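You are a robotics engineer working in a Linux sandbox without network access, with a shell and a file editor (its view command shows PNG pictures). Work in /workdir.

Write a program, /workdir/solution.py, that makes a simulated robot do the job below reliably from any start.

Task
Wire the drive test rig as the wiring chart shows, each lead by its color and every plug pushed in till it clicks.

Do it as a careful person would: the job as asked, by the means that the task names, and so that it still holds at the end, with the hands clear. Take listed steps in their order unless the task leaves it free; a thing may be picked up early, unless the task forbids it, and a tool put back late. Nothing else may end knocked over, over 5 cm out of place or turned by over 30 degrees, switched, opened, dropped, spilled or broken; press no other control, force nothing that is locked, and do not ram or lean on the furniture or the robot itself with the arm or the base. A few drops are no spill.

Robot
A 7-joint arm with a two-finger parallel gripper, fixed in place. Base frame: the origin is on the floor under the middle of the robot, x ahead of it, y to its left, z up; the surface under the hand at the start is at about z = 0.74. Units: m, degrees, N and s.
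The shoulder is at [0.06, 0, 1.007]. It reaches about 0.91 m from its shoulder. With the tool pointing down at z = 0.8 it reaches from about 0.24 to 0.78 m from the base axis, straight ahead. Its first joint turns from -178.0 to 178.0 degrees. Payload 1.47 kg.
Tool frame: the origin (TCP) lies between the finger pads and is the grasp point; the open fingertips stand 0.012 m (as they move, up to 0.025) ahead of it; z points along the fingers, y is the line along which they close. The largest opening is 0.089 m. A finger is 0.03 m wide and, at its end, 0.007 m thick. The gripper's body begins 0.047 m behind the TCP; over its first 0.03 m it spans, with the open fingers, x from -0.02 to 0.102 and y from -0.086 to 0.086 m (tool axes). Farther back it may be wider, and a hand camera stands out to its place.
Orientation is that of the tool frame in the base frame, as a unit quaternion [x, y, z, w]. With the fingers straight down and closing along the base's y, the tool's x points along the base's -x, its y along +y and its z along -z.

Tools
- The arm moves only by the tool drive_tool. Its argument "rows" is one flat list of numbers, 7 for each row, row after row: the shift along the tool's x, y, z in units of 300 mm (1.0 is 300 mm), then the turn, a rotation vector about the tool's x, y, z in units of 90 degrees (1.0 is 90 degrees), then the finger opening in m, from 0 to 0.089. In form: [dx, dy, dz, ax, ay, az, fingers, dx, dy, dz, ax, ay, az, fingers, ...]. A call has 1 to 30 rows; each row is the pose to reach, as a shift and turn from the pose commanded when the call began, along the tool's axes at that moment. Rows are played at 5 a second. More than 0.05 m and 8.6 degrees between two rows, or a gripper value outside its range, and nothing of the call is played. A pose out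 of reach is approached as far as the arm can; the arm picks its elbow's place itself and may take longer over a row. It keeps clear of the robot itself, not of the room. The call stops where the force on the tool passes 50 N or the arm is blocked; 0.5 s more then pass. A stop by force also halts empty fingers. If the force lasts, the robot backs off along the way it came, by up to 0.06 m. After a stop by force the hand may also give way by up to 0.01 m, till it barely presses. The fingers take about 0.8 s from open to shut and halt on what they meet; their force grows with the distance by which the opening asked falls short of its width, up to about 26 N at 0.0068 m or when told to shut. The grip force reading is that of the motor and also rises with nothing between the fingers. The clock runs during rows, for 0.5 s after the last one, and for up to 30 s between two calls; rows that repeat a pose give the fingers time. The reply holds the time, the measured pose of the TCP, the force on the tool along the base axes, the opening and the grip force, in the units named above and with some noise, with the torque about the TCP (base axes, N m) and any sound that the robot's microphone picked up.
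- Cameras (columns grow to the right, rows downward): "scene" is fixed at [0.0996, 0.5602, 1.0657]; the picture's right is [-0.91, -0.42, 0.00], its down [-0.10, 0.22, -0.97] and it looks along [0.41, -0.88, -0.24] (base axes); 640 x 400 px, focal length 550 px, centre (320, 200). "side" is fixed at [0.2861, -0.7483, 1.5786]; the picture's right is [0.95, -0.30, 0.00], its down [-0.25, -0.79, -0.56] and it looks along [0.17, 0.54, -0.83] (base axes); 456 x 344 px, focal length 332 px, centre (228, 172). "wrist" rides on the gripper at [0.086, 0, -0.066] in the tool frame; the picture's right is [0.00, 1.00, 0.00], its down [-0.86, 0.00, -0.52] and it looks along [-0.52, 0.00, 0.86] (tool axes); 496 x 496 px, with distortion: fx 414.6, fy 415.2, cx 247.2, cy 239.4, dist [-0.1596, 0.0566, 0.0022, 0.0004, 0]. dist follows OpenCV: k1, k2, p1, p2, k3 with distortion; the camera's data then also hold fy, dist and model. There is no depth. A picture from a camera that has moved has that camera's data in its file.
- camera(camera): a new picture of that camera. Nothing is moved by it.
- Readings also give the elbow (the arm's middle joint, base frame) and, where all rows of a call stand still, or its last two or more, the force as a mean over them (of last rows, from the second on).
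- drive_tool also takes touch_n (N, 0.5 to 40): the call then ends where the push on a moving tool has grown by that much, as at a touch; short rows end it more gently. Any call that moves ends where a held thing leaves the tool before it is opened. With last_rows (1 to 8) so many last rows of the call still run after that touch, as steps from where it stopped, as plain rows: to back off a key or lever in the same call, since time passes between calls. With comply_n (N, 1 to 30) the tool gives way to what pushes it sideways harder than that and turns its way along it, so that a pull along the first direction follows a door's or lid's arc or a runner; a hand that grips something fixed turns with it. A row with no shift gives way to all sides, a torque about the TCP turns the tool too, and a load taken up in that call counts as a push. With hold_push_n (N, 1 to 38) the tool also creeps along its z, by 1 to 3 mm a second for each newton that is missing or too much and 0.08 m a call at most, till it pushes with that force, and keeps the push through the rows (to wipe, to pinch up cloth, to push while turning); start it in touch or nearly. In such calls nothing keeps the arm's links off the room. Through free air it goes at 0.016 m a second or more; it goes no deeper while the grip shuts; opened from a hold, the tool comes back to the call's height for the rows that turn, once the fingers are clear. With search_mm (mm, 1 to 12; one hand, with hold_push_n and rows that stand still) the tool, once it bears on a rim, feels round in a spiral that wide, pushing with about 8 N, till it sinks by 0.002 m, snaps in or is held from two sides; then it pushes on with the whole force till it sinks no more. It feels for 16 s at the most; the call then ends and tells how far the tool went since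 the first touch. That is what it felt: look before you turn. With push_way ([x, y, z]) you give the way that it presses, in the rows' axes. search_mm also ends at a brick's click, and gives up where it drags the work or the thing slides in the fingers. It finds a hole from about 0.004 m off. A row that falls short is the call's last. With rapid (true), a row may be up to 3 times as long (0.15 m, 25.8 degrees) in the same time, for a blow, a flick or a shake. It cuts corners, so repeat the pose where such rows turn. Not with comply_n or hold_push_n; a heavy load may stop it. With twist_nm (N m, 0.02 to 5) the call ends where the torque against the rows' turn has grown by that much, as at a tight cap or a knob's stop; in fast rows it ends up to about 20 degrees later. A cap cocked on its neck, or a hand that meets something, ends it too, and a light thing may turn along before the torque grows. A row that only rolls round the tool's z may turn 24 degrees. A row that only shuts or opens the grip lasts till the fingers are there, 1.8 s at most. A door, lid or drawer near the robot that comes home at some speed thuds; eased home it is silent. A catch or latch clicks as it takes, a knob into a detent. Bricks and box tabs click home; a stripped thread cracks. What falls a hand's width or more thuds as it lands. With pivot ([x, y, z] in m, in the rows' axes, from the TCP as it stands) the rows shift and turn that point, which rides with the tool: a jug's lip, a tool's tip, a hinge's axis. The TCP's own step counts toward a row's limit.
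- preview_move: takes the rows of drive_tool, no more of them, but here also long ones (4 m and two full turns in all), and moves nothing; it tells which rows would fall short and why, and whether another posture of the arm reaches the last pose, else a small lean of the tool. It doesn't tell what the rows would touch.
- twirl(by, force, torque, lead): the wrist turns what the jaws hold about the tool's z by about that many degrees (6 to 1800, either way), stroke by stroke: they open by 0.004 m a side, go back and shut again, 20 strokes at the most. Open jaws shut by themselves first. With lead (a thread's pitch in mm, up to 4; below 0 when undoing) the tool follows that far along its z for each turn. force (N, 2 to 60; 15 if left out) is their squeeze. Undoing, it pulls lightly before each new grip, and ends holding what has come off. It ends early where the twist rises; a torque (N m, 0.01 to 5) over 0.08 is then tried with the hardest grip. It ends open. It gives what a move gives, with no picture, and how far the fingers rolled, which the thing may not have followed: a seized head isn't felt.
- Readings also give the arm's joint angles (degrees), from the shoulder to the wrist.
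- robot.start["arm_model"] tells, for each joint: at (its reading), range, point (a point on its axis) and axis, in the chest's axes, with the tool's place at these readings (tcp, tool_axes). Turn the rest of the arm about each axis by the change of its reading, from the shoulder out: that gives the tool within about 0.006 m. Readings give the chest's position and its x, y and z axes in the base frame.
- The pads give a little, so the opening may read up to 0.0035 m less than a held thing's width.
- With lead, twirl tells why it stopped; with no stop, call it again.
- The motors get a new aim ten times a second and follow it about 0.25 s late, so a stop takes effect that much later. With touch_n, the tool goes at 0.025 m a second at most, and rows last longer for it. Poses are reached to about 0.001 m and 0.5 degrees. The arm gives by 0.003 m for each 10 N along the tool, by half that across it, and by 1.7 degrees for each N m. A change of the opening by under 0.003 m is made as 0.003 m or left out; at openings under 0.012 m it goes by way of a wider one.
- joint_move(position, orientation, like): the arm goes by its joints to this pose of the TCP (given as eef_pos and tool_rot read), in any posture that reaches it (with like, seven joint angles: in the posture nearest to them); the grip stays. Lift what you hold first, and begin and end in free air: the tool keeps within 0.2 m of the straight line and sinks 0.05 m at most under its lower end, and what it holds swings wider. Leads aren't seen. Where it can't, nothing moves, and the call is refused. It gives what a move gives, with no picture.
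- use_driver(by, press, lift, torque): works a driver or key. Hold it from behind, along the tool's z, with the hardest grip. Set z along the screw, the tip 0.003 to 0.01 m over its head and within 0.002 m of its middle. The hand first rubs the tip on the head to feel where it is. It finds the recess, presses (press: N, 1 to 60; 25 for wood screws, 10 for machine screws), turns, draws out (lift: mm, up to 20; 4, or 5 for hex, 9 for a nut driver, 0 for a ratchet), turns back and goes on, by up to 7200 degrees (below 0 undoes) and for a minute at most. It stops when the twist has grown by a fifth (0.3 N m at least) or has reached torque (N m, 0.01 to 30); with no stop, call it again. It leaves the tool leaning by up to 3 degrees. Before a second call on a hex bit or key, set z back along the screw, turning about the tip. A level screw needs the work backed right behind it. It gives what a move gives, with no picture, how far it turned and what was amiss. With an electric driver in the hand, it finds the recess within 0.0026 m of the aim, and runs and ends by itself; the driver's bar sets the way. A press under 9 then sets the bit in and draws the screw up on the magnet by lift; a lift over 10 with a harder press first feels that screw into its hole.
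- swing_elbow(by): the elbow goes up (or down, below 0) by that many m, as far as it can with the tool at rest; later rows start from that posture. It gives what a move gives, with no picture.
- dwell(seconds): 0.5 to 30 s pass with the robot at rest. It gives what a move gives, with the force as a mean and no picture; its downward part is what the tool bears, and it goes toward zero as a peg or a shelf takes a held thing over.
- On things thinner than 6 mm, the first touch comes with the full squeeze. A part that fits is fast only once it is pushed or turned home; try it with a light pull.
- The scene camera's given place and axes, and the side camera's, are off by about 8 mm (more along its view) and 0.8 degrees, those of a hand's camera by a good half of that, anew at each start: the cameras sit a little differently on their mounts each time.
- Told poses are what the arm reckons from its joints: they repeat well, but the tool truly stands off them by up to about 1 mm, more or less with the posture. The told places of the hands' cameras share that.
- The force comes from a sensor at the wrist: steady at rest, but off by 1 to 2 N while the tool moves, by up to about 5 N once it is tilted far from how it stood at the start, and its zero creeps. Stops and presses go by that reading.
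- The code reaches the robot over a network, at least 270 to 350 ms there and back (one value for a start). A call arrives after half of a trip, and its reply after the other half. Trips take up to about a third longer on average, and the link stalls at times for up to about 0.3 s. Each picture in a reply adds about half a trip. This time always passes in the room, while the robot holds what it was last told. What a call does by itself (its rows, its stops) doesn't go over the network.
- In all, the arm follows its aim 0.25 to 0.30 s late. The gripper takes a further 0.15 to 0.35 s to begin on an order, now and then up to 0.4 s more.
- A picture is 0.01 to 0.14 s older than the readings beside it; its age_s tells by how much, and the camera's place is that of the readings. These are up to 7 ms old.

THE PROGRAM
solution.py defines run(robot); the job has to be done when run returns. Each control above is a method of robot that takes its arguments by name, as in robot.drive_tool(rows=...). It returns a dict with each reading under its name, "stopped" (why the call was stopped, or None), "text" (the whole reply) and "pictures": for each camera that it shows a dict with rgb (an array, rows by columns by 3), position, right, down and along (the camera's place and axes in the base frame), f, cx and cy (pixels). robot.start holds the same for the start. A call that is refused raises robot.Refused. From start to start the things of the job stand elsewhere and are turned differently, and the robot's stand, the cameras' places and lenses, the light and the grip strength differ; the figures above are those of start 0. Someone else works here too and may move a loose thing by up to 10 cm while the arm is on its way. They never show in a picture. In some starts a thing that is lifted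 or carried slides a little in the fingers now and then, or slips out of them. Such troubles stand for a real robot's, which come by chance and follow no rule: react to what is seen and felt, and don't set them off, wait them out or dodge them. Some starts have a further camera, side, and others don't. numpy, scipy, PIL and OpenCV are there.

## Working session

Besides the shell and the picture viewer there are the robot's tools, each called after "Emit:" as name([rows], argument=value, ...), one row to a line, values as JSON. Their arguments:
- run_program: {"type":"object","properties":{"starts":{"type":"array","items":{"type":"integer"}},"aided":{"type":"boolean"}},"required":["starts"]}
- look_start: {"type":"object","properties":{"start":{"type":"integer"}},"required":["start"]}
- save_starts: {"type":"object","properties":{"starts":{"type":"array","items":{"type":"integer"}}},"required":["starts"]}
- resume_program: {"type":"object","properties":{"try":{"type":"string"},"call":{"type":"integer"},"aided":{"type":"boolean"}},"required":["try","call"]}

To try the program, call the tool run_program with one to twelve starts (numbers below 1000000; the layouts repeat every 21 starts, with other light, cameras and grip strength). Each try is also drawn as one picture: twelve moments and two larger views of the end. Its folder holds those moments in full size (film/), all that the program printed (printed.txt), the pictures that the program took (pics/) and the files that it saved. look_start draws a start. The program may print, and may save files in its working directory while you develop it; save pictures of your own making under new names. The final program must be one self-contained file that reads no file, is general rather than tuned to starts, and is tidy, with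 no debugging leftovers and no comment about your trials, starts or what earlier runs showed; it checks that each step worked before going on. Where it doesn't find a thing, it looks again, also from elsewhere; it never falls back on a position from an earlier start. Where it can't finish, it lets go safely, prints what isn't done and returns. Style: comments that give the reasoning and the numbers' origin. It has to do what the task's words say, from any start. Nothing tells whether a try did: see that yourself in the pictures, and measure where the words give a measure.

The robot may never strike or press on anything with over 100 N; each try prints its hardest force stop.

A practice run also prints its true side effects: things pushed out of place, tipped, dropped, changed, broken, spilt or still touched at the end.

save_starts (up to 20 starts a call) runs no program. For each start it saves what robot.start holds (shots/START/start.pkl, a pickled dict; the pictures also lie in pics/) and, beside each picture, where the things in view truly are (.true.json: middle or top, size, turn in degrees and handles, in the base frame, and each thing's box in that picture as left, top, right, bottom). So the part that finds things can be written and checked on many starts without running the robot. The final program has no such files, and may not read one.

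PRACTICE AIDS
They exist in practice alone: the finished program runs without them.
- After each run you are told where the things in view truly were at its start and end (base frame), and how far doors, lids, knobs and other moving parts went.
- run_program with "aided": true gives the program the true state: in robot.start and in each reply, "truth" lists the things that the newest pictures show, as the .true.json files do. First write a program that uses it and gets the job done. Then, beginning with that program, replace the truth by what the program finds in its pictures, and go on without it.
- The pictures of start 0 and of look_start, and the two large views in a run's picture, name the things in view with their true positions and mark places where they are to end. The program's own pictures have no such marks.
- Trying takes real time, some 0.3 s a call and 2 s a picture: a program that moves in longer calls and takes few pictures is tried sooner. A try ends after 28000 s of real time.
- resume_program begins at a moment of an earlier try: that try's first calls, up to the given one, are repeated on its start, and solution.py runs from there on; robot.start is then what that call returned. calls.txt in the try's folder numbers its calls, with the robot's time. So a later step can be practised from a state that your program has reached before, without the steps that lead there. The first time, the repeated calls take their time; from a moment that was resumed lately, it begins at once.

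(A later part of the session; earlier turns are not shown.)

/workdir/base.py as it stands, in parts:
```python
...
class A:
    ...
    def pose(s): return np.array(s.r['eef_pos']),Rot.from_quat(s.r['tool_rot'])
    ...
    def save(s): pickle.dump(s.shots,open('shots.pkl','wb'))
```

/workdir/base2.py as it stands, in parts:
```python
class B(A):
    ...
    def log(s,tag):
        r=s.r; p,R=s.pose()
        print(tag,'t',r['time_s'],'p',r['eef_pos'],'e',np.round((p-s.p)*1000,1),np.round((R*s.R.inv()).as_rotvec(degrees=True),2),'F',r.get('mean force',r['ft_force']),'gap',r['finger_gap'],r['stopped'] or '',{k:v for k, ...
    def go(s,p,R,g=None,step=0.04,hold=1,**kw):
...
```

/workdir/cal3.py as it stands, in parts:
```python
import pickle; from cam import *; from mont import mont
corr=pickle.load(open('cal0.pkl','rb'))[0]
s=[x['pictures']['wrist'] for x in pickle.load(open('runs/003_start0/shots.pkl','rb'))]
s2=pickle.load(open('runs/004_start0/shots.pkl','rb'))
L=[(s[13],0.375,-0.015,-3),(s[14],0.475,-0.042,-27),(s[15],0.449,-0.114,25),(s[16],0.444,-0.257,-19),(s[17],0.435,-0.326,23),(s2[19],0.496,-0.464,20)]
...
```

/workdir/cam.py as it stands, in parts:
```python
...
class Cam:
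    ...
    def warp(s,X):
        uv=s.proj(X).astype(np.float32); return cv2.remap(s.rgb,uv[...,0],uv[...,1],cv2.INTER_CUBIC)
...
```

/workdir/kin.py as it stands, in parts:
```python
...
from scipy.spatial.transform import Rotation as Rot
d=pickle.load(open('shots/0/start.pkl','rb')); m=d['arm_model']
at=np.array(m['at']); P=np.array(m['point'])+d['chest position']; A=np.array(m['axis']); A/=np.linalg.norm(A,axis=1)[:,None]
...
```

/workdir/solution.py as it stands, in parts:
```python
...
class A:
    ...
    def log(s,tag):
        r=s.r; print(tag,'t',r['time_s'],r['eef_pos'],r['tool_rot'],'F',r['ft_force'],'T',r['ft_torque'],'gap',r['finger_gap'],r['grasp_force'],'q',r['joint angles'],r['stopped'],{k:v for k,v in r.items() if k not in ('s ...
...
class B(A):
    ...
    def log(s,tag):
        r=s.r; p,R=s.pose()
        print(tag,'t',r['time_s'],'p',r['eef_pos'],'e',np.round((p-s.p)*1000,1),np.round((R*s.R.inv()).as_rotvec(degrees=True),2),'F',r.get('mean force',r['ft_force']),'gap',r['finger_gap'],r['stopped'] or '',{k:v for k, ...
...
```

```bash
cd /workdir; D=$(ls -d runs/* | tail -1); head -42 $D/printed.txt | cut -c1-170
```

```text
go t 55.7 p [0.5115, -0.0505, 0.813] e [-0.7 -0.6 -0.1] [ 0.   -0.23  0.  ] F [0.2, -0.3, -0.3] gap 0.0166  {}
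go t 57.0 p [0.528, -0.05, 0.8032] e [-0.2 -0.1  0.1] [ 0.11 -0.23  0.  ] F [0.1, -0.1, -0.2] gap 0.0166  {}
go t 58.3 p [0.5279, -0.05, 0.8033] e [-0.3 -0.1  0.2] [ 0.   -0.23  0.  ] F [0.2, -0.09, -0.12] gap 0.0166  {}
go t 59.6 p [0.5121, -0.0506, 0.8137] e [-0.1 -0.7  0.6] [ 0.   -0.23  0.  ] F [0.1, 0.1, -0.3] gap 0.0166  {}
go t 60.9 p [0.5277, -0.0501, 0.8035] e [-0.5 -0.2  0.4] [ 0.11 -0.23  0.  ] F [0.0, 0.2, 0.0] gap 0.0166  {}
go t 62.2 p [0.5277, -0.0501, 0.8033] e [-0.5 -0.2  0.2] [ 0.   -0.23  0.  ] F [-0.1, 0.32, -0.11] gap 0.0166  {}
go t 63.4 p [0.5113, -0.0496, 0.8132] e [-0.9  0.3  0.1] [ 0.   -0.23  0.  ] F [0.4, 0.0, -0.4] gap 0.0166  {}
go t 64.7 p [0.5278, -0.0506, 0.8031] e [-0.4 -0.7  0. ] [ 0.11 -0.23 -0.11] F [0.0, -0.4, -0.3] gap 0.0166  {}
go t 66.0 p [0.5277, -0.0504, 0.8032] e [-0.5 -0.5  0.1] [ 0.   -0.23  0.  ] F [0.17, -0.08, -0.39] gap 0.0166  {}
offset 0 0
go t 67.3 p [0.5287, -0.05, 0.8029] e [-0.5 -0.1 -0.2] [ 0.11 -0.23  0.  ] F [-0.1, -0.1, -0.3] gap 0.0166  {}
go t 69.5 p [0.5355, -0.0503, 0.8031] e [-1.7 -0.4  0. ] [0. 0. 0.] F [-3.92, -0.14, 1.1] gap 0.0166  {}
go t 70.9 p [0.5293, -0.0504, 0.8033] e [ 0.1 -0.5  0.2] [ 0.11 -0.23 -0.11] F [-0.1, 0.1, -0.3] gap 0.0166  {}
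offset 0.001 0
go t 72.2 p [0.5291, -0.0487, 0.8033] e [-0.1  0.2  0.2] [ 0.   -0.23  0.  ] F [-0.1, -0.2, -0.3] gap 0.0166  {}
go t 74.5 p [0.5356, -0.0502, 0.8033] e [-1.6 -1.3  0.2] [-0.11  0.   -0.23] F [-3.89, -1.56, 1.41] gap 0.0166  {}
go t 75.8 p [0.5291, -0.0488, 0.8031] e [-0.1  0.1  0. ] [ 0.   -0.23  0.  ] F [0.6, -0.3, 0.1] gap 0.0166  {}
offset 0.002 0
go t 77.0 p [0.5285, -0.0478, 0.8029] e [-0.7  0.1 -0.2] [ 0.   -0.23  0.  ] F [0.2, -0.1, 0.0] gap 0.0166  {}
go t 79.3 p [0.5358, -0.0498, 0.8033] e [-1.4 -1.9  0.2] [-0.23  0.11 -0.34] F [-4.57, -2.58, 1.5] gap 0.0166  {}
go t 80.5 p [0.5294, -0.0482, 0.8031] e [ 0.2 -0.3  0. ] [ 0.11 -0.23  0.  ] F [0.0, -0.3, 0.0] gap 0.0166  {}
offset 0.003 0
go t 81.8 p [0.5287, -0.0471, 0.803] e [-0.5 -0.2 -0.1] [ 0.   -0.23  0.  ] F [0.2, -0.3, -0.1] gap 0.0166  {}
go t 84.1 p [0.5354, -0.05, 0.8033] e [-1.8 -3.1  0.2] [-0.23  0.11 -0.46] F [-5.42, -2.93, 1.23] gap 0.0166  {}
go t 85.3 p [0.5297, -0.0471, 0.8032] e [ 0.5 -0.2  0.1] [ 0.11 -0.23  0.  ] F [0.4, 0.1, 0.0] gap 0.0166  {}
offset -0.0015 0
go t 86.6 p [0.5286, -0.0512, 0.803] e [-0.6  0.2 -0.1] [ 0.11 -0.23  0.  ] F [-0.2, -0.2, -0.2] gap 0.0166  {}
go t 88.9 p [0.5356, -0.0504, 0.8033] e [-1.6  1.   0.2] [0.11 0.   0.11] F [-4.38, 1.79, 1.29] gap 0.0166  {}
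go t 90.2 p [0.5292, -0.0511, 0.8033] e [0.  0.3 0.2] [ 0.   -0.23  0.  ] F [0.0, 0.2, -0.2] gap 0.0166  {}
offset -0.0025 0
go t 91.5 p [0.5286, -0.0524, 0.8032] e [-0.6  0.   0.1] [ 0.11 -0.23  0.  ] F [0.2, 0.3, -0.2] gap 0.0166  {}
go t 93.8 p [0.5353, -0.0504, 0.8034] e [-1.9  2.   0.3] [0.23 0.   0.34] F [-4.32, 3.01, 1.49] gap 0.0166  {}
go t 95.0 p [0.5291, -0.052, 0.8032] e [-0.1  0.4  0.1] [ 0.   -0.23  0.  ] F [0.2, 0.3, -0.2] gap 0.0166  {}
offset 0 0.0015
go t 96.3 p [0.5289, -0.05, 0.8054] e [-0.3 -0.1  0.8] [ 0.   -0.23  0.  ] F [0.2, 0.2, -0.3] gap 0.0166  {}
go t 98.7 p [0.5352, -0.0504, 0.8036] e [-2.  -0.5 -1. ] [0.   0.23 0.  ] F [-2.95, 0.19, -1.33] gap 0.0166  {}
go t 100.0 p [0.5291, -0.0503, 0.8046] e [-0.1 -0.4  0. ] [ 0.   -0.23  0.  ] F [0.3, 0.1, -0.2] gap 0.0166  {}
offset 0 0.0025
go t 101.3 p [0.5292, -0.05, 0.8058] e [ 0.  -0.1  0.2] [ 0.   -0.23  0.  ] F [0.2, 0.1, 0.1] gap 0.0166  {}
go t 103.5 p [0.5352, -0.0503, 0.8043] e [-2.  -0.4 -1.3] [0.   0.23 0.  ] F [-3.49, 0.15, -2.6] gap 0.0166  {}
go t 104.9 p [0.5288, -0.0505, 0.8064] e [-0.4 -0.6  0.8] [ 0.   -0.23  0.  ] F [0.3, 0.0, -0.1] gap 0.0166  {}
offset 0 -0.0015
```

```bash
cd /workdir; cat > cal4.py <<'EOF'
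import pickle; from cam import *
from PIL import Image
corr,S,_=pickle.load(open('cal0.pkl','rb'))
s=pickle.load(open('runs/004_start0/shots.pkl','rb'))
s3=[x['pictures']['wrist'] for x in pickle.load(open('runs/003_start0/shots.pkl','rb'))]
O=S[0]; t=(S[13]-S[0]); t[2]=0; t/=np.linalg.norm(t); n=np.cross([0,0,1],t)
def pano(X,pics,ss):
    out=np.zeros(X.shape,np.uint8); best=np.full(X.shape[:2],9.)
    for p in pics:
        c=Cam(p,corr); w=c.warp(X); d=abs(X[...,1]-c.c[1]); m=d<best; out[m]=w[m]; best[m]=d[m]
    for v in range(-50,750,50):
        u=int((v+70)*2); cv2.line(out,(u,out.shape[0]-12),(u,out.shape[0]),(255,0,255)); cv2.putText(out,'%d'%v,(u+2,out.shape[0]-2),0,0.4,(255,0,255))
    return out
a,b=np.meshgrid(np.arange(-70,740,.5),np.arange(60,-50,-.5))
A=pano(O+(a[...,None]*t+b[...,None]*[0,0,1])/1000,[s[i] for i in [0,1,7,8,9,10,12,13,14,15,16]],0)
a,b=np.meshgrid(np.arange(-70,740,.5),np.arange(130,-30,-.5))
d0=pickle.load(open('shots/0/start.pkl','rb'))['pictures']['wrist']
B=pano(O+(a[...,None]*t+b[...,None]*n+[0,0,35])/1000,[d0,s3[0],s3[10],s3[8],s[15],s[16]],0)
Image.fromarray(np.vstack([A,B])).save('v/a.png')
EOF
python3 cal4.py
```

```text
(no output)
```

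View /workdir/v/a.png

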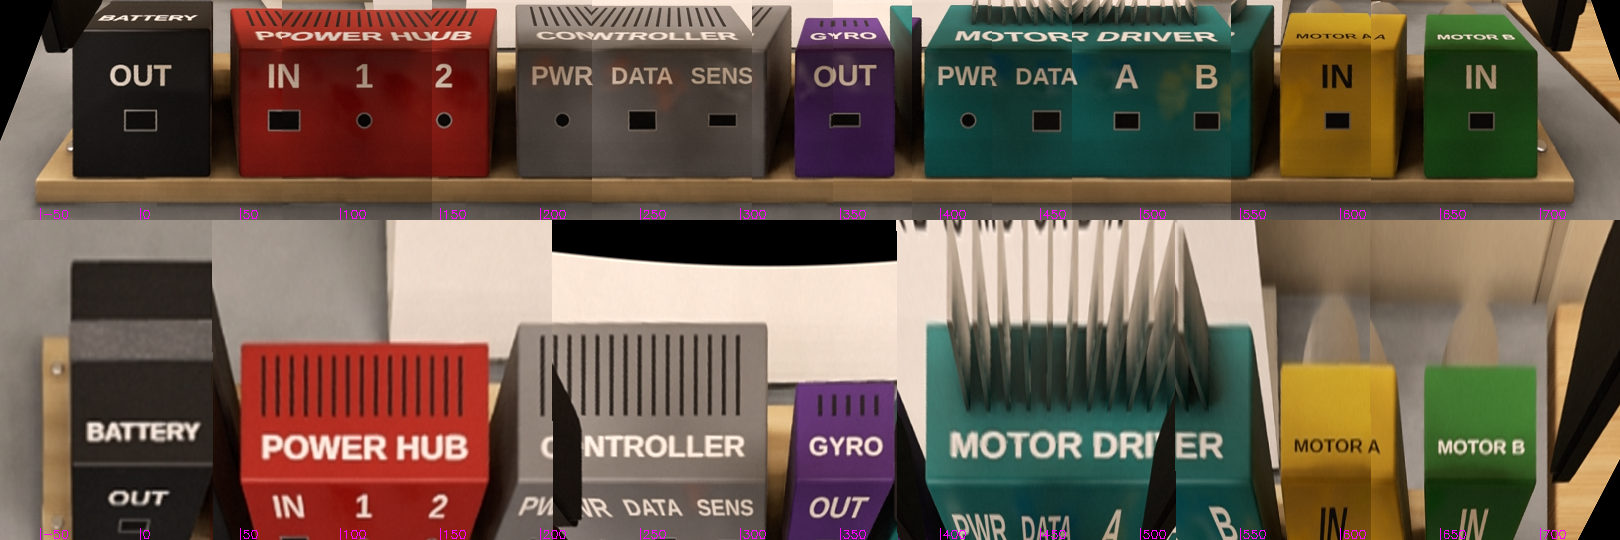

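```bash
mkdir -p /workdir/src; cd /workdir/src; cat > 1_head.py <<'EOF'
"""Wire the drive test rig as its wiring chart shows.

The hand camera finds the rig, is calibrated on the sockets, and then finds each plug by its
colour and shape.  A plug is taken from above by its sides, with the camera over its cable,
carried to its socket and pushed in until the latch is heard.  Each step is checked by picture,
opening, force or sound, and a step that failed is tried again from a fresh look.

Lengths are in m and angles in degrees.  The rig frame has its origin on the bench, under the
mouth of the battery's socket; x points into the sockets, y to the left and z up.
"""
from dataclasses import dataclass, field, replace

import cv2
import numpy as np
from scipy.optimize import least_squares
from scipy.spatial.transform import Rotation

MM = 0.001

# ---------------------------------------------------------------------------------------------
# The rig and its leads.  Sizes were measured in calibrated pictures of the hand camera.
# ---------------------------------------------------------------------------------------------

BENCH_Z = 0.74          # given with the task; the calibration refines it
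SOCKET_Z = 42.5 * MM    # all sockets lie in one row on the modules' common front
MODULE_TOP = 78 * MM

# Modules: hue (None where black or grey), then from, to and depth in mm along the row.
MODULES = [(None, -34, 35, 100), (0, 50, 174, 70), (None, 189, 313, 80), (272, 328, 377, 50),
           (178, 392, 556, 80), (46, 571, 627, 60), (120, 643, 699, 60)]

# Sockets: mm to the right of the battery's.
SOCKETS = {"BATTERY OUT": 0, "POWER HUB IN": 72, "POWER HUB 1": 112, "POWER HUB 2": 152,
           "CONTROLLER PWR": 211, "CONTROLLER DATA": 251, "CONTROLLER SENS": 291,
           "GYRO OUT": 352.5, "MOTOR DRIVER PWR": 414, "MOTOR DRIVER DATA": 454,
           "MOTOR DRIVER A": 494, "MOTOR DRIVER B": 534, "MOTOR A IN": 599, "MOTOR B IN": 671}

# The wiring chart, row by row.
CHART = {"red": ("BATTERY OUT", "POWER HUB IN"),
         "black": ("POWER HUB 1", "CONTROLLER PWR"),
         "orange": ("POWER HUB 2", "MOTOR DRIVER PWR"),
         "white": ("CONTROLLER SENS", "GYRO OUT"),
         "blue": ("CONTROLLER DATA", "MOTOR DRIVER DATA"),
         "yellow": ("MOTOR DRIVER A", "MOTOR A IN"),
         "green": ("MOTOR DRIVER B", "MOTOR B IN")}
COLOUR_OF = {socket: colour for colour, ends in CHART.items() for socket in ends}


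@dataclass(frozen=True)
class Kind:
    """A kind of connector, in mm: the plug's nose and the bright rim round its socket."""
    nose: tuple             # length, width, height
    rim: tuple              # width, height
    round: bool = False
    metal: bool = True      # else the nose has the lead's colour


BARREL = Kind((10, 5.5, 5.5), (7.15, 7.15), round=True)
MOTOR = Kind((9, 10.7, 6.7), (12.3, 8.3), metal=False)
KINDS = {"red": Kind((9, 14, 8.3), (15.5, 9.9), metal=False), "black": BARREL, "orange": BARREL,
         "white": Kind((9, 12, 4.5), (13.7, 6.2)), "blue": Kind((13, 12, 8), (13.55, 9.7)),
         "yellow": MOTOR, "green": MOTOR}

# Every plug has the same body, with a conical cable boot behind it.
BODY = np.array([26, 17, 13]) * MM
BOOT = 10 * MM
CABLE = 4 * MM


class Trouble(Exception):
    """A step did not work; the message says which."""


def socket_mouth(name):
    return np.array([0, -SOCKETS[name] * MM, SOCKET_Z])


def turn(yaw=0.0, pitch=0.0, roll=0.0):
    """Rotation matrix of a thing whose x heads along yaw and is raised by pitch."""
    return Rotation.from_euler("ZYX", [yaw, -pitch, roll], degrees=True).as_matrix()


def hand_axes(yaw=0.0, pitch=0.0):
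    """The tool's axes: fingers down and leaning forward by pitch, the camera behind them."""
    return turn(yaw, pitch) @ np.diag([-1.0, 1.0, -1.0])


def wrapped(angle):
    return (angle + 180) % 360 - 180


def ramp(value, zero, one):
    return np.clip((value - zero) / (one - zero), 0, 1)


@dataclass(frozen=True)
class Pose:
    """A place and its axes (the columns of a matrix)."""
    at: np.ndarray
    axes: np.ndarray

    def __call__(self, points):
        return np.asarray(points) @ self.axes.T + self.at

    def __matmul__(self, other):
        return Pose(self(other.at), self.axes @ other.axes)

    @property
    def inverse(self):
        return Pose(-self.at @ self.axes, self.axes.T)

    @property
    def yaw(self):
        """Heading, taken from the level y axis, which tool and plug have alike."""
        return np.degrees(np.arctan2(-self.axes[0, 1], self.axes[1, 1]))

    def shifted(self, x=0.0, y=0.0, z=0.0):
        """Moved along the axes of the frame that it is given in."""
        return Pose(self.at + [x, y, z], self.axes)

    def step_to(self, other):
        """Shift and rotation vector, in this pose's own axes, that lead to the other."""
        step = self.inverse @ other
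        return np.r_[step.at, Rotation.from_matrix(step.axes).as_rotvec(degrees=True)]

    def stepped(self, step):
        return self @ Pose(np.asarray(step[:3]),
                           Rotation.from_rotvec(step[3:], degrees=True).as_matrix())


IDENTITY = Pose(np.zeros(3), np.eye(3))


EOF
cat > 2_view.py <<'EOF'
# ---------------------------------------------------------------------------------------------
# Pictures
# ---------------------------------------------------------------------------------------------

class View:
    """A picture with its camera, placed in a frame of choice."""

    def __init__(self, picture, frame=IDENTITY, mount_error=np.zeros(6)):
        self.picture = picture
        self.rgb = np.ascontiguousarray(picture["rgb"][..., :3], np.uint8)
        axes = np.array([picture[key] for key in ("right", "down", "along")], float).T
        told = Pose(np.array(picture["position"], float), Rotation.from_matrix(axes).as_matrix())
        self.pose = frame.inverse @ told.stepped(mount_error)
        self.focal = np.array([picture["f"], picture.get("fy", picture["f"])], float)
        self.centre = np.array([picture["cx"], picture["cy"]], float)
        self.dist = np.array(picture.get("dist", np.zeros(5)), float)

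    def project(self, points):
        """Pixels of points; those behind or far beside the camera land outside the picture."""
        local = self.pose.inverse(points)
        depth = np.maximum(local[..., 2], 1e-4)
        x, y = (np.clip(local[..., i] / depth, -1.5, 1.5) for i in (0, 1))
        k1, k2, p1, p2, k3 = self.dist
        r2 = x * x + y * y
        gain = 1 + r2 * (k1 + r2 * (k2 + r2 * k3))
        bent = np.stack([x * gain + 2 * p1 * x * y + p2 * (r2 + 2 * x * x),
                         y * gain + p1 * (r2 + 2 * y * y) + 2 * p2 * x * y], -1)
        return bent * self.focal + self.centre

    def shows(self, points, margin=0):
        pixels = self.project(points)
        size = np.array(self.rgb.shape[1::-1])
        return ((pixels >= margin) & (pixels <= size - 1 - margin)).all(-1)

    def sample(self, image, points):
        """The image's values at a 2-D array of points, zero outside of it."""
        return sample(image, self.project(points))


def sample(image, pixels):
    pixels = pixels.astype(np.float32)
    return cv2.remap(image, pixels[..., 0], pixels[..., 1], cv2.INTER_LINEAR)


def grid(xs, ys, z):
    """Points of a level plane, x along the rows' index and y along the columns'."""
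    return np.stack(np.broadcast_arrays(xs[:, None], ys[None, :], z), -1)


EOF
cat > 3_rig.py <<'EOF'
# ---------------------------------------------------------------------------------------------
# Finding the rig
# ---------------------------------------------------------------------------------------------

def locate_rig(pictures):
    """The rig's frame to a centimetre or two, from the row of coloured modules, or None.

    Each picture is laid onto the level of the modules' tops and of their fronts, and the
    row is slid and turned over these maps to where most of it meets its own hue.
    """
    cell, border = 8 * MM, 100
    xs = np.arange(-border, border + 125) * cell            # origins 0 to 1 m ahead
    ys = np.arange(-border - 100, border + 100) * cell      # and 0.8 m to either side
    coloured = [module for module in MODULES if module[0] is not None]
    levels = [(MODULE_TOP, 0.45), (SOCKET_Z - 12 * MM, 0.0)]    # height, share of the depth
    maps = np.zeros((len(coloured), len(levels), len(xs), len(ys)), np.float32)
    for picture in pictures:
        view = View(picture)
        hue, saturation, value = cv2.split(
            cv2.cvtColor(view.rgb.astype(np.float32), cv2.COLOR_RGB2HSV))
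        vivid = ramp(saturation, 0.35, 0.55) * (value > 25)
        weight = 1.0 if "dist" in picture else 0.4      # the hand camera is nearer and truer
        for j, (height, _) in enumerate(levels):
            pixels = view.project(grid(xs, ys, BENCH_Z + height))
            for i, module in enumerate(coloured):
                match = vivid * ramp(abs(wrapped(hue - module[0])), 22, 12)
                maps[i, j] += weight * sample(match.astype(np.float32), pixels)

    best = (0.0, None, None)
    for yaw in np.arange(-80, 80, 1.0):
        found = np.zeros((len(coloured), 125, 200), np.float32)
        for i, (_, left, right, depth) in enumerate(coloured):
            places = [(j, share * depth, -along) for j, (_, share) in enumerate(levels)
                      for along in np.linspace(left + 5, right - 5, 5)]
            for j, x, y in places:
                row, column, _ = np.rint(turn(yaw) @ [x, y, 0] * MM / cell + border).astype(int)
                found[i] += maps[i, j, row:row + 125, column:column + 200] / len(places)
        score = np.sqrt(found).sum(0)       # the root favours places where every module fits
        row, column = np.unravel_index(score.argmax(), score.shape)
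        if score[row, column] > best[0]:
            origin = np.array([xs[border + row], ys[border + column], BENCH_Z])
            best = (score[row, column], Pose(origin, turn(yaw)), found[:, row, column])
    return best[1] if best[1] is not None and (best[2] > 0.15).sum() >= 4 else None


def find_socket(view, name, reach):
    """Where a free socket shows on the rig's front, within reach of its place, or None.

    A socket is a dark hole with a thin bright rim.  The front is redrawn flat on, where the
    rim has its true size and can be matched with a drawing of it.
    """
    kind, cell = KINDS[COLOUR_OF[name]], 0.25
    half = np.array(kind.rim) / 2

    def mesh(margin):
        wide, high = np.ceil((half + margin) / cell)
        return np.meshgrid(np.arange(-wide, wide + 1) * cell, np.arange(-high, high + 1) * cell)

    y, z = mesh(1.5)
    outside = np.hypot(y, z) - half[0] if kind.round else np.maximum(abs(y) - half[0],
                                                                     abs(z) - half[1])
    front = 0.1 if name == "BATTERY OUT" else 0.6       # how bright the module is beside the rim
    drawing = np.exp(-outside ** 2 / 0.3) * (1 - front / 2) + front * ramp(outside, -0.5, 0.5)
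    y, z = mesh(1.5 + reach / MM)
    patch = view.sample(view.rgb, socket_mouth(name) + np.stack([0 * y, y, z], -1) * MM)
    lightness = patch.min(-1).astype(np.float32) + patch.max(-1)
    score = cv2.matchTemplate(lightness, drawing.astype(np.float32), cv2.TM_CCOEFF_NORMED)
    row, column = np.unravel_index(score.argmax(), score.shape)
    if score[row, column] < 0.62 or not (0 < row < len(score) - 1
                                         and 0 < column < score.shape[1] - 1):
        return None

    def summit(line, i):
        before, top, after = line[i - 1:i + 2]
        return i + (before - after) / (2 * (before - 2 * top + after) - 1e-9) - len(line) // 2

    offset = np.array([0, summit(score[row], column), summit(score[:, column], row)])
    return socket_mouth(name) + offset * cell * MM


def calibrate(pictures, rig, mount_error, reaches):
    """Fit the rig's frame and the hand camera's mounting error to the sockets in pictures.

    Seen with the hand turned and leaning in different ways, the two can be told apart.
    Each round looks for the sockets within a shorter reach of where the last one put them.
    Returns both, and for each picture the number of sockets that agree with the fit.
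    """
    spread = np.r_[[5 * MM] * 3, [0.5] * 3]     # of the mounting error, as given with the task
    agreeing = np.zeros(len(pictures), int)
    for reach in reaches:
        sightings = []
        for picture in pictures:
            view = View(picture, rig, mount_error)
            places = {name: find_socket(view, name, reach) for name in SOCKETS
                      if view.shows(socket_mouth(name), margin=30)
                      and np.linalg.norm(socket_mouth(name) - view.pose.at) < 0.3}
            names = [name for name in places if places[name] is not None]
            sightings.append((np.reshape([socket_mouth(name) for name in names], (-1, 3)),
                              view.project(np.reshape([places[name] for name in names], (-1, 3)))))
        if sum(len(mouths) for mouths, _ in sightings) < 3:
            break

        def unpack(x, rig=rig):
            return rig.stepped([*x[:3], 0, 0, x[3]]), x[4:]

        def misses(x):
            return [View(picture, *unpack(x)).project(mouths) - pixels
                    for picture, (mouths, pixels) in zip(pictures, sightings)]

        def residuals(x):       # in units of 0.3 px, the scatter of a rim's measured middle
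            return np.r_[np.concatenate(misses(x)).ravel() / 0.3, x[4:] / spread,
                         (rig.at[2] + x[2] - BENCH_Z) / (5 * MM)]

        fit = least_squares(residuals, np.r_[np.zeros(4), mount_error], loss="soft_l1",
                            x_scale=np.r_[[5 * MM] * 3, 1, spread])
        agreeing = np.array([(np.linalg.norm(miss, axis=1) < 2).sum() for miss in misses(fit.x)])
        rig, mount_error = unpack(fit.x)
    return rig, mount_error, agreeing


EOF
cd ..; cat src/1_head.py src/2_view.py src/3_rig.py > main.py; cat > t_rig.py <<'EOF'
from main import *
import pickle,time
for i in list(range(24))+[42,43]:
    d=pickle.load(open(f'shots/{i}/start.pkl','rb')); P=d['pictures']; t=time.time()
    out=[]
    for sel in (['wrist','scene','side'],['wrist','scene']):
        r=locate_rig([P[k] for k in sel]); out.append(None if r is None else (np.round(r.at[:2],3).tolist(),round(float(r.yaw))))
    ends=[np.linalg.norm(r(socket_mouth(n))[:2]-[0.06,0]).round(3).item() for n in ('BATTERY OUT','MOTOR B IN')] if r else None
    print(i,out,ends,round(time.time()-t,2))
s=pickle.load(open('runs/004_start0/shots.pkl','rb'))
r=locate_rig(pickle.load(open(f'shots/0/start.pkl','rb'))['pictures'].values())
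t=time.time(); r,m,a=calibrate(s[:8],r,np.zeros(6),[0.016,0.008,0.003]); print(r.at,r.yaw,m,a,time.time()-t)
EOF
python3 t_rig.py
```

```text
0 [([0.568, 0.096], 0), ([0.568, 0.096], 0)] [0.517, 0.767] 1.06
1 [([0.656, 0.408], 0), ([0.656, 0.408], 0)] [0.722, 0.651] 0.83
2 [([0.624, 0.448], 0), ([0.656, 0.456], -4)] [0.75, 0.589] 0.75
3 [([0.568, 0.504], 0), ([0.568, 0.496], 0)] [0.71, 0.537] 0.93
4 [([0.784, -0.152], -44), ([0.776, -0.152], -45)] [0.732, 0.671] 0.94
5 [([0.624, 0.552], 0), ([0.624, 0.552], 0)] [0.789, 0.576] 0.89
6 [([0.808, -0.16], -47), ([0.76, -0.152], -46)] [0.716, 0.655] 0.91
7 [([0.656, 0.4], 1), ([0.656, 0.4], 1)] [0.718, 0.665] 0.75
8 [([0.608, 0.504], 0), ([0.608, 0.504], 0)] [0.745, 0.573] 0.73
9 [([0.568, 0.4], -1), ([0.56, 0.4], 0)] [0.64, 0.569] 0.73
10 [([0.656, 0.408], 0), ([0.672, 0.408], 0)] [0.736, 0.666] 0.73
11 [([0.616, 0.456], 0), ([0.616, 0.456], -1)] [0.719, 0.585] 0.75
12 [([0.576, 0.392], -1), ([0.576, 0.384], -1)] [0.643, 0.58] 0.77
13 [([0.792, -0.152], -45), ([0.792, -0.152], -45)] [0.748, 0.677] 0.76
14 [([0.616, 0.544], -1), ([0.632, 0.56], -1)] [0.8, 0.571] 0.76
15 [([0.616, 0.552], 0), ([0.6, 0.56], 0)] [0.778, 0.551] 0.77
16 [([0.56, 0.56], 0), ([0.56, 0.56], 0)] [0.751, 0.512] 0.77
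17 [([0.76, -0.128], -46), ([0.76, -0.128], -46)] [0.712, 0.633] 0.77
18 [([0.568, 0.304], 0), ([0.56, 0.312], 1)] [0.589, 0.625] 0.8
19 [([0.616, 0.504], 0), ([0.616, 0.512], 0)] [0.756, 0.578] 0.75
20 [([0.832, -0.12], -46), ([0.824, -0.088], -41)] [0.769, 0.677] 0.74
21 [([0.568, 0.096], 0), ([0.584, 0.096], -2)] [0.533, 0.762] 0.73
22 [([0.664, 0.4], 0), ([0.672, 0.376], 3)] [0.718, 0.711] 0.73
23 [([0.624, 0.456], 0), ([0.616, 0.44], -1)] [0.709, 0.591] 0.74
42 [([0.584, 0.096], -1), ([0.584, 0.112], -3)] [0.536, 0.742] 0.75
43 [([0.672, 0.408], 0), ([0.64, 0.408], 3)] [0.709, 0.669] 0.76
[0.56056446 0.10226014 0.74001276] -0.16151439826754668 [-0.00476305 -0.00211094  0.00777341  0.14322139 -0.09103472  0.37180908] [3 3 3 5 3 3 5 4] 0.6507809162139893
```

```bash
cd /workdir/src; cat > 5_arm.py <<'EOF'
# ---------------------------------------------------------------------------------------------
# The arm
# ---------------------------------------------------------------------------------------------

OPEN = 0.089


class Kinematics:
    """The arm's model, to tell beforehand what it reaches and in which posture.

    With the camera behind the fingers the last joint stands near +-180 degrees, across the
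    gap in its range.  So the wrist has two windings (+1 and -1, that joint's sign).  One
    serves the bench's right and one its left; between them the elbow has to swing out.
    """

    def __init__(self, start):
        model = start["arm_model"]
        chest = Pose(np.array(start["chest position"]), np.array(start["chest axes"]).T)
        self.readings = np.array(model["at"], float)
        self.points = chest(model["point"])
        self.axes = np.array(model["axis"]) @ chest.axes.T
        self.tool = chest @ Pose(np.array(model["tcp"]), np.array(model["tool_axes"]).T)
        self.shoulder = self.points[1]
        self.limits = np.array(model["range"], float) + [4, -4]
        self.limits[3, 0] = 45      # the elbow is straight at 23 degrees: 12 mm of reach spare

    def forward(self, joints):
        """The tool's pose, and each joint's point and axis."""
        chain, points, axes = IDENTITY, [], []
        for point, axis, angle in zip(self.points, self.axes, np.radians(joints - self.readings)):
            points.append(chain(point))
            axes.append(chain.axes @ axis)
            rotation = cv2.Rodrigues(axis * angle)[0]
            chain = chain @ Pose(point - rotation @ point, rotation)
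        return chain @ self.tool, np.array(points), np.array(axes)

    def azimuth(self, point):
        return np.degrees(np.arctan2(point[1] - self.shoulder[1], point[0] - self.shoulder[0]))

    def posture(self, pose, winding):
        """Joint angles for a pose and the elbow's swing out of the upright, inf if none."""
        limits = self.limits.copy()
        limits[6, 0 if winding > 0 else 1] = 0
        ease = 0.004 * np.eye(7)[[2, 4]]        # a slight liking for unrolled arm links

        def residuals(joints):
            tool = self.forward(joints)[0]
            twist = Rotation.from_matrix(tool.axes @ pose.axes.T).as_rotvec(degrees=True)
            return np.r_[(tool.at - pose.at) / MM, 3 * twist, ease @ joints]

        def jacobian(joints):
            tool, points, axes = self.forward(joints)
            return np.vstack([np.radians(np.cross(axes, tool.at - points).T) / MM,
                              3 * axes.T, ease])

        azimuth = self.azimuth(pose.at)
        roll = 180 * winding + wrapped(azimuth - pose.yaw)
        seed = np.clip([azimuth, 15, 20 * winding, 110, 0, 55, roll], *(limits + [1, -1]).T)
        fit = least_squares(residuals, seed, jacobian, bounds=limits.T, max_nfev=60, xtol=1e-4)
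        if np.abs(fit.fun[:6]).max() > 1:
            return fit.x, np.inf
        points = self.forward(fit.x)[1] - self.shoulder
        level, bent = np.cross(points[4], [0, 0, 1]), np.cross(points[4], points[3])
        cosine = level @ bent / np.linalg.norm(level) / np.linalg.norm(bent)
        return fit.x, np.degrees(np.arccos(np.clip(cosine, -1, 1)))


class Arm:
    """Moves the tool through poses given in `frame` and takes the hand camera's pictures."""

    def __init__(self, robot):
        self.robot = robot
        self.kinematics = Kinematics(robot.start)
        self.frame = IDENTITY
        self.mount_error = np.zeros(6)
        self.reply = robot.start
        self.opening = min(OPEN, self.reply["finger_gap"])
        self._aim = self._measured()        # the commanded pose, in the base frame

    def _measured(self):
        return Pose(np.array(self.reply["eef_pos"], float),
                    Rotation.from_quat(self.reply["tool_rot"]).as_matrix())

    @property
    def pose(self):
        return self.frame.inverse @ self._measured()

    @property
    def aim(self):
        return self.frame.inverse @ self._aim

    @property
    def force(self):
        return np.array(self.reply.get("mean force", self.reply["ft_force"])) @ self.frame.axes

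    @property
    def gap(self):
        return self.reply["finger_gap"]

    @property
    def winding(self):
        return 1 if self.reply["joint angles"][6] > 0 else -1

    def heard(self, *sounds):
        return any(sound in str(self.reply.get("heard", "")) for sound in sounds)

    def picture(self):
        return self.robot.camera(camera="wrist")["pictures"]["wrist"]

    def view(self):
        return View(self.picture(), self.frame, self.mount_error)

    def _between(self, start, end, step):
        """Poses from start (left out) to end, within a row's limits and clear of the arm's foot."""
        shift = start.step_to(end)
        count = int(max(1, np.ceil(np.linalg.norm(shift[:3]) / step),
                        np.ceil(np.linalg.norm(shift[3:]) / 8)))
        shoulder = self.kinematics.shoulder
        nearest = min(0.3, *(np.linalg.norm((pose.at - shoulder)[:2]) for pose in (start, end)))
        poses = []
        for share in np.arange(1, count + 1) / count:
            pose = start.stepped(shift * share)
            outward = (pose.at - shoulder)[:2]
            poses.append(pose.shifted(*outward * max(0, nearest / np.linalg.norm(outward) - 1)))
        return poses

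    def _rows(self, poses, openings):
        units = np.array([0.3] * 3 + [90.0] * 3)
        return [float(number) for pose, opening in zip(poses, openings)
                for number in (*self._aim.step_to(pose) / units, opening)]

    def move(self, *stops, step=0.035, opening=None, rest=0, **options):
        """Go straight from stop to stop, by `step` a row, and stay `rest` rows at the last.

        Returns whether the tool got there, rather than being stopped or falling short.
        """
        if opening is not None:
            self.opening = opening
        poses = [self._aim]
        for stop in stops:
            poses += self._between(poses[-1], self.frame @ stop, step)
        poses = poses[1:] + poses[-1:] * rest
        for first in range(0, len(poses), 30):
            part = poses[first:first + 30]
            self.reply = self.robot.drive_tool(rows=self._rows(part, [self.opening] * len(part)),
                                               **options)
            if self.reply["stopped"] or "out of reach" in self.reply["text"]:
                self._aim = self._measured()
                return False
            self._aim = part[-1]
        # Rows count from the commanded pose, which is never told.  In free air the measured
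        # one scatters round it by 0.3 mm, so a share of the difference keeps the two in step.
        lag = self._aim.step_to(self._measured())
        if np.linalg.norm(self.force) < 1.5 + np.linalg.norm(options.get("x", 0)) and not options:
            self._aim = self._aim.stepped(0.3 * lag)
        return True

    def go(self, *stops, **options):
        """A move through free air, which has to get there."""
        if not self.move(*stops, **options):
            raise Trouble("the hand did not get there: " + (self.reply["stopped"] or "out of reach"))

    def grip(self, opening):
        """Set the opening; such a row lasts until the fingers are there."""
        self.move(self.aim, opening=opening)

    def swing_for(self, poses, winding):
        """The widest swing of the elbow that these poses need, inf if one is out of reach."""
        widest = 0.0
        for pose in poses:
            widest = max(widest, self.kinematics.posture(self.frame @ pose, winding)[1])
            if widest == np.inf:
                break
        return widest

    def can_follow(self, stops):
        """Whether the arm, from its present posture, would get through these stops."""
        poses = [self.frame @ stop for stop in stops]
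        reply = self.robot.preview_move(rows=self._rows(poses, [self.opening] * len(poses)))
        print("PREVIEW", {k: v for k, v in reply.items() if k not in ("pictures", "truth")})
        return "short" not in reply["text"]

    def rewind(self, pose, winding):
        """Go by the joints to the easiest posture of a winding; the hand has to be empty."""
        target = self.frame @ pose
        joints = self.kinematics.posture(target, winding)[0]
        self.reply = self.robot.joint_move(
            position=target.at.tolist(), like=joints.tolist(),
            orientation=Rotation.from_matrix(target.axes).as_quat().tolist())
        self._aim = self._measured()


EOF
cat > 6_job.py <<'EOF'
class Job:
    def __init__(self, robot):
        self.robot = robot
        self.arm = Arm(robot)

    def overlook(self, point, height):
        """A pose from which the hand camera, that high above a point, has it mid-picture.

        The hand heads 20 degrees off the arm's own direction, to the side that suits the
        wrist's present winding, so every such pose is reached without rewinding.
        """
        arm = self.arm
        yaw = arm.kinematics.azimuth(arm.frame(point)) - arm.frame.yaw + 20 * arm.winding
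        # The camera sits 86 mm behind and 66 mm above the TCP; it sees the point 22 degrees
        # off the upright, in the half of the picture that the fingers leave free.
        ahead = 86 * MM - height * np.tan(np.radians(22))
        return Pose(point + turn(yaw) @ [ahead, 0, height - 66 * MM], hand_axes(yaw))

    def survey(self):
        """Pictures of the rig and the bench before it, from the nearer end to the farther."""
        arm = self.arm
        alongs = [-0.03, -0.23, -0.43, -0.63]
        pictures = []
        for y in alongs if arm.pose.at[1] > -0.33 else alongs[::-1]:
            arm.go(self.overlook(np.array([-0.12, y, 0]), 0.34), opening=OPEN)
            pictures.append(arm.picture())
        return pictures

    def find_rig(self):
        arm = self.arm
        arm.frame = locate_rig(self.robot.start["pictures"].values())
        survey = self.survey()
        arm.frame = locate_rig(survey)
        print("coarse", arm.frame.at, arm.frame.yaw)
        shoulder = arm.frame.inverse(arm.kinematics.shoulder)
        station = np.clip(shoulder[1] + arm.winding * shoulder[0] * np.tan(np.radians(18)), -0.53, -0.13)
        pictures = []
        for x, y, z, yaw, pitch in [(-30, 100, 120, 0, 20), (-35, 20, 115, 25, 15), (-25, 0, 115, 0, 0), (-35, -20, 115, -25, 15),
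                                    (-60, 0, 110, 0, 35), (-30, -100, 120, 0, 20)]:
            arm.go(Pose(np.array([x, y, z]) * MM + [0, station, 0], hand_axes(yaw, pitch)), rest=1)
            pictures.append(arm.picture())
        arm.frame, arm.mount_error, agreeing = calibrate(pictures, arm.frame, np.zeros(6), [16 * MM, 8 * MM, 3 * MM])
        print("fine", arm.frame.at, arm.frame.yaw, arm.mount_error, agreeing)
        return survey
EOF
cat > dev_tail.py <<'EOF'


# ---- development only
import pickle as _pickle, time as _time, traceback as _tb
np.set_printoptions(precision=4, suppress=True, linewidth=160)
class _Tap:
    def __init__(s, robot):
        s._r = robot; s.start = robot.start; s.Refused = robot.Refused; s.log = []; s.n = 0
    def __getattr__(s, name):
        f = getattr(s._r, name)
        def call(**kw):
            try: r = f(**kw)
            except s.Refused as e:
                s.log.append((name, kw, str(e))); print('   REFUSED', name, e); raise
            s.n += 1
            q = dict(r)
            if r.get('pictures'):
                q['pictures'] = {c: {**p, 'rgb': cv2.imencode('.png', p['rgb'])[1]} for c, p in r['pictures'].items()}
            s.log.append((name, kw, q))
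            if 'eef_pos' in r:
                extra = {k: v for k, v in r.items() if k not in ('mean force','stopped','text','time_s','eef_pos','tool_rot','ft_force','ft_torque','finger_gap','grasp_force','joint angles','elbow',"joints allow a turn about the tool's z of",'chest position','chest axes','truth','pictures') and not k.startswith('stopped')}
                print('   #%d %s t=%s p=%s F=%s gap=%s q=%s %s %s' % (s.n, name[:5], r['time_s'], r['eef_pos'], r.get('mean force', r['ft_force']), r['finger_gap'], [round(x) for x in r['joint angles']], (r['stopped'] or '')[:60], extra or ''))
            else: print('   #%d %s' % (s.n, name))
            return r
        return call
_run = run
def run(robot):
    tap = _Tap(robot); t = _time.time()
    try: _run(tap)
    except Exception: _tb.print_exc(); print(_tb.format_exc())
    finally:
        _pickle.dump((robot.start, tap.log), open('log.pkl', 'wb')); print('wall', _time.time() - t, 'cpu', _time.process_time())
EOF
cat > exp.py <<'EOF'


def run(robot):
    job = Job(robot); arm = job.arm
    job.find_rig()
    truth = {}
    for t in robot.start.get('truth', []):
        if 'plug' in t['name']: truth.setdefault(t['name'], t)
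    arm.go(arm.aim.shifted(x=-0.05, z=0.03))
    for name in ('black plug', 'white plug'):
        if name not in truth: continue
        t = truth[name]; p = arm.frame.inverse(t['centre']); yaw = t['yaw'] + 90 - arm.frame.yaw
        look = job.overlook(p, 0.19); hover = Pose(p + turn(yaw) @ [-0.005, 0, 0.05], hand_axes(yaw))
        print(name, [arm.swing_for([hover], w) for w in (1, -1)], arm.winding)
        arm.go(look, opening=0.03); arm.picture()
        if not arm.can_follow([hover]): print('cannot')
        w = min((1, -1), key=lambda w: arm.swing_for([hover], w))
        if arm.swing_for([hover], arm.winding) > 50:
            arm.rewind(Pose(np.array([-0.2, p[1], 0.22]), hand_axes(0)), w); arm.go(hover.shifted(z=0.08))
        if arm.move(hover): arm.picture()
        arm.move(arm.aim.shifted(z=0.07))
    arm.can_follow([arm.aim.shifted(x=0.1), arm.aim.shifted(x=0.6)])
EOF
cd ..; cat src/1_head.py src/2_view.py src/3_rig.py src/5_arm.py src/6_job.py src/exp.py src/dev_tail.py > solution.py; python3 - <<'EOF'
from solution import *
import pickle,time
d=pickle.load(open('shots/0/start.pkl','rb')); k=Kinematics(d); t=time.time()
for p,yaw,pit in [((0.45,0,0.8),0,0),((0.45,0.2,0.8),0,0),((0.45,-0.3,0.8),0,0),((0.602,0.55,0.803),0,0),((0.602,0.55,0.803),0,20),((0.602,0.55,0.803),0,25),((0.542,-0.568,0.803),0,10),((0.542,-0.568,0.803),0,15),((0.7,0,0.77),20,0)]:
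    for w in (1,-1):
        q,s=k.posture(Pose(np.array(p),hand_axes(yaw,pit)),w); print(p,yaw,pit,w,q.round(0),round(s,1))
print(time.time()-t)
EOF
```

```text
(0.45, 0, 0.8) 0 0 1 [ 66.   7. -65. 145.  12.  33. 171.] 6.6
(0.45, 0, 0.8) 0 0 -1 [ -66.    7.   65.  145.  -12.   33. -171.] 6.6
(0.45, 0.2, 0.8) 0 0 1 [101.  38. -75. 131.  51.  50. 171.] 37.0
(0.45, 0.2, 0.8) 0 0 -1 [  27.   10.    0.  135.    0.   34. -153.] 0.0
(0.45, -0.3, 0.8) 0 0 1 [-38.  19.   0. 123.   0.  38. 142.] 0.0
(0.45, -0.3, 0.8) 0 0 -1 [-107.   79.   90.  117.  -80.   85. -171.] 80.1
(0.602, 0.55, 0.803) 0 0 1 [ 77.  78. -74.  66.  90.  69. 171.] inf
(0.602, 0.55, 0.803) 0 0 -1 [  45.   66.    0.   45.   -0.   60. -135.] inf
(0.602, 0.55, 0.803) 0 20 1 [ 87.  79. -72.  76.  90.  49. 171.] inf
(0.602, 0.55, 0.803) 0 20 -1 [  56.   68.  -17.   45.   -0.   55. -129.] inf
(0.602, 0.55, 0.803) 0 25 1 [ 88.  79. -70.  78.  90.  43. 171.] inf
(0.602, 0.55, 0.803) 0 25 -1 [  56.   65.  -12.   51.  -11.   49. -122.] 11.1
(0.542, -0.568, 0.803) 0 10 1 [-56.  65.   9.  45.  -0.  63. 128.] inf
(0.542, -0.568, 0.803) 0 10 -1 [ -91.   76.   73.   79.  -90.   59. -171.] inf
(0.542, -0.568, 0.803) 0 15 1 [-56.  63.   7.  50.   7.  58. 123.] 6.3
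(0.542, -0.568, 0.803) 0 15 -1 [ -93.   76.   72.   82.  -90.   54. -171.] inf
(0.7, 0, 0.77) 20 0 1 [ -0.  46.   0.  82.   0.  51. 160.] 0.0
(0.7, 0, 0.77) 20 0 -1 [ -39.   68.   63.   78.  -61.   71. -171.] 55.8
0.2067878246307373
```

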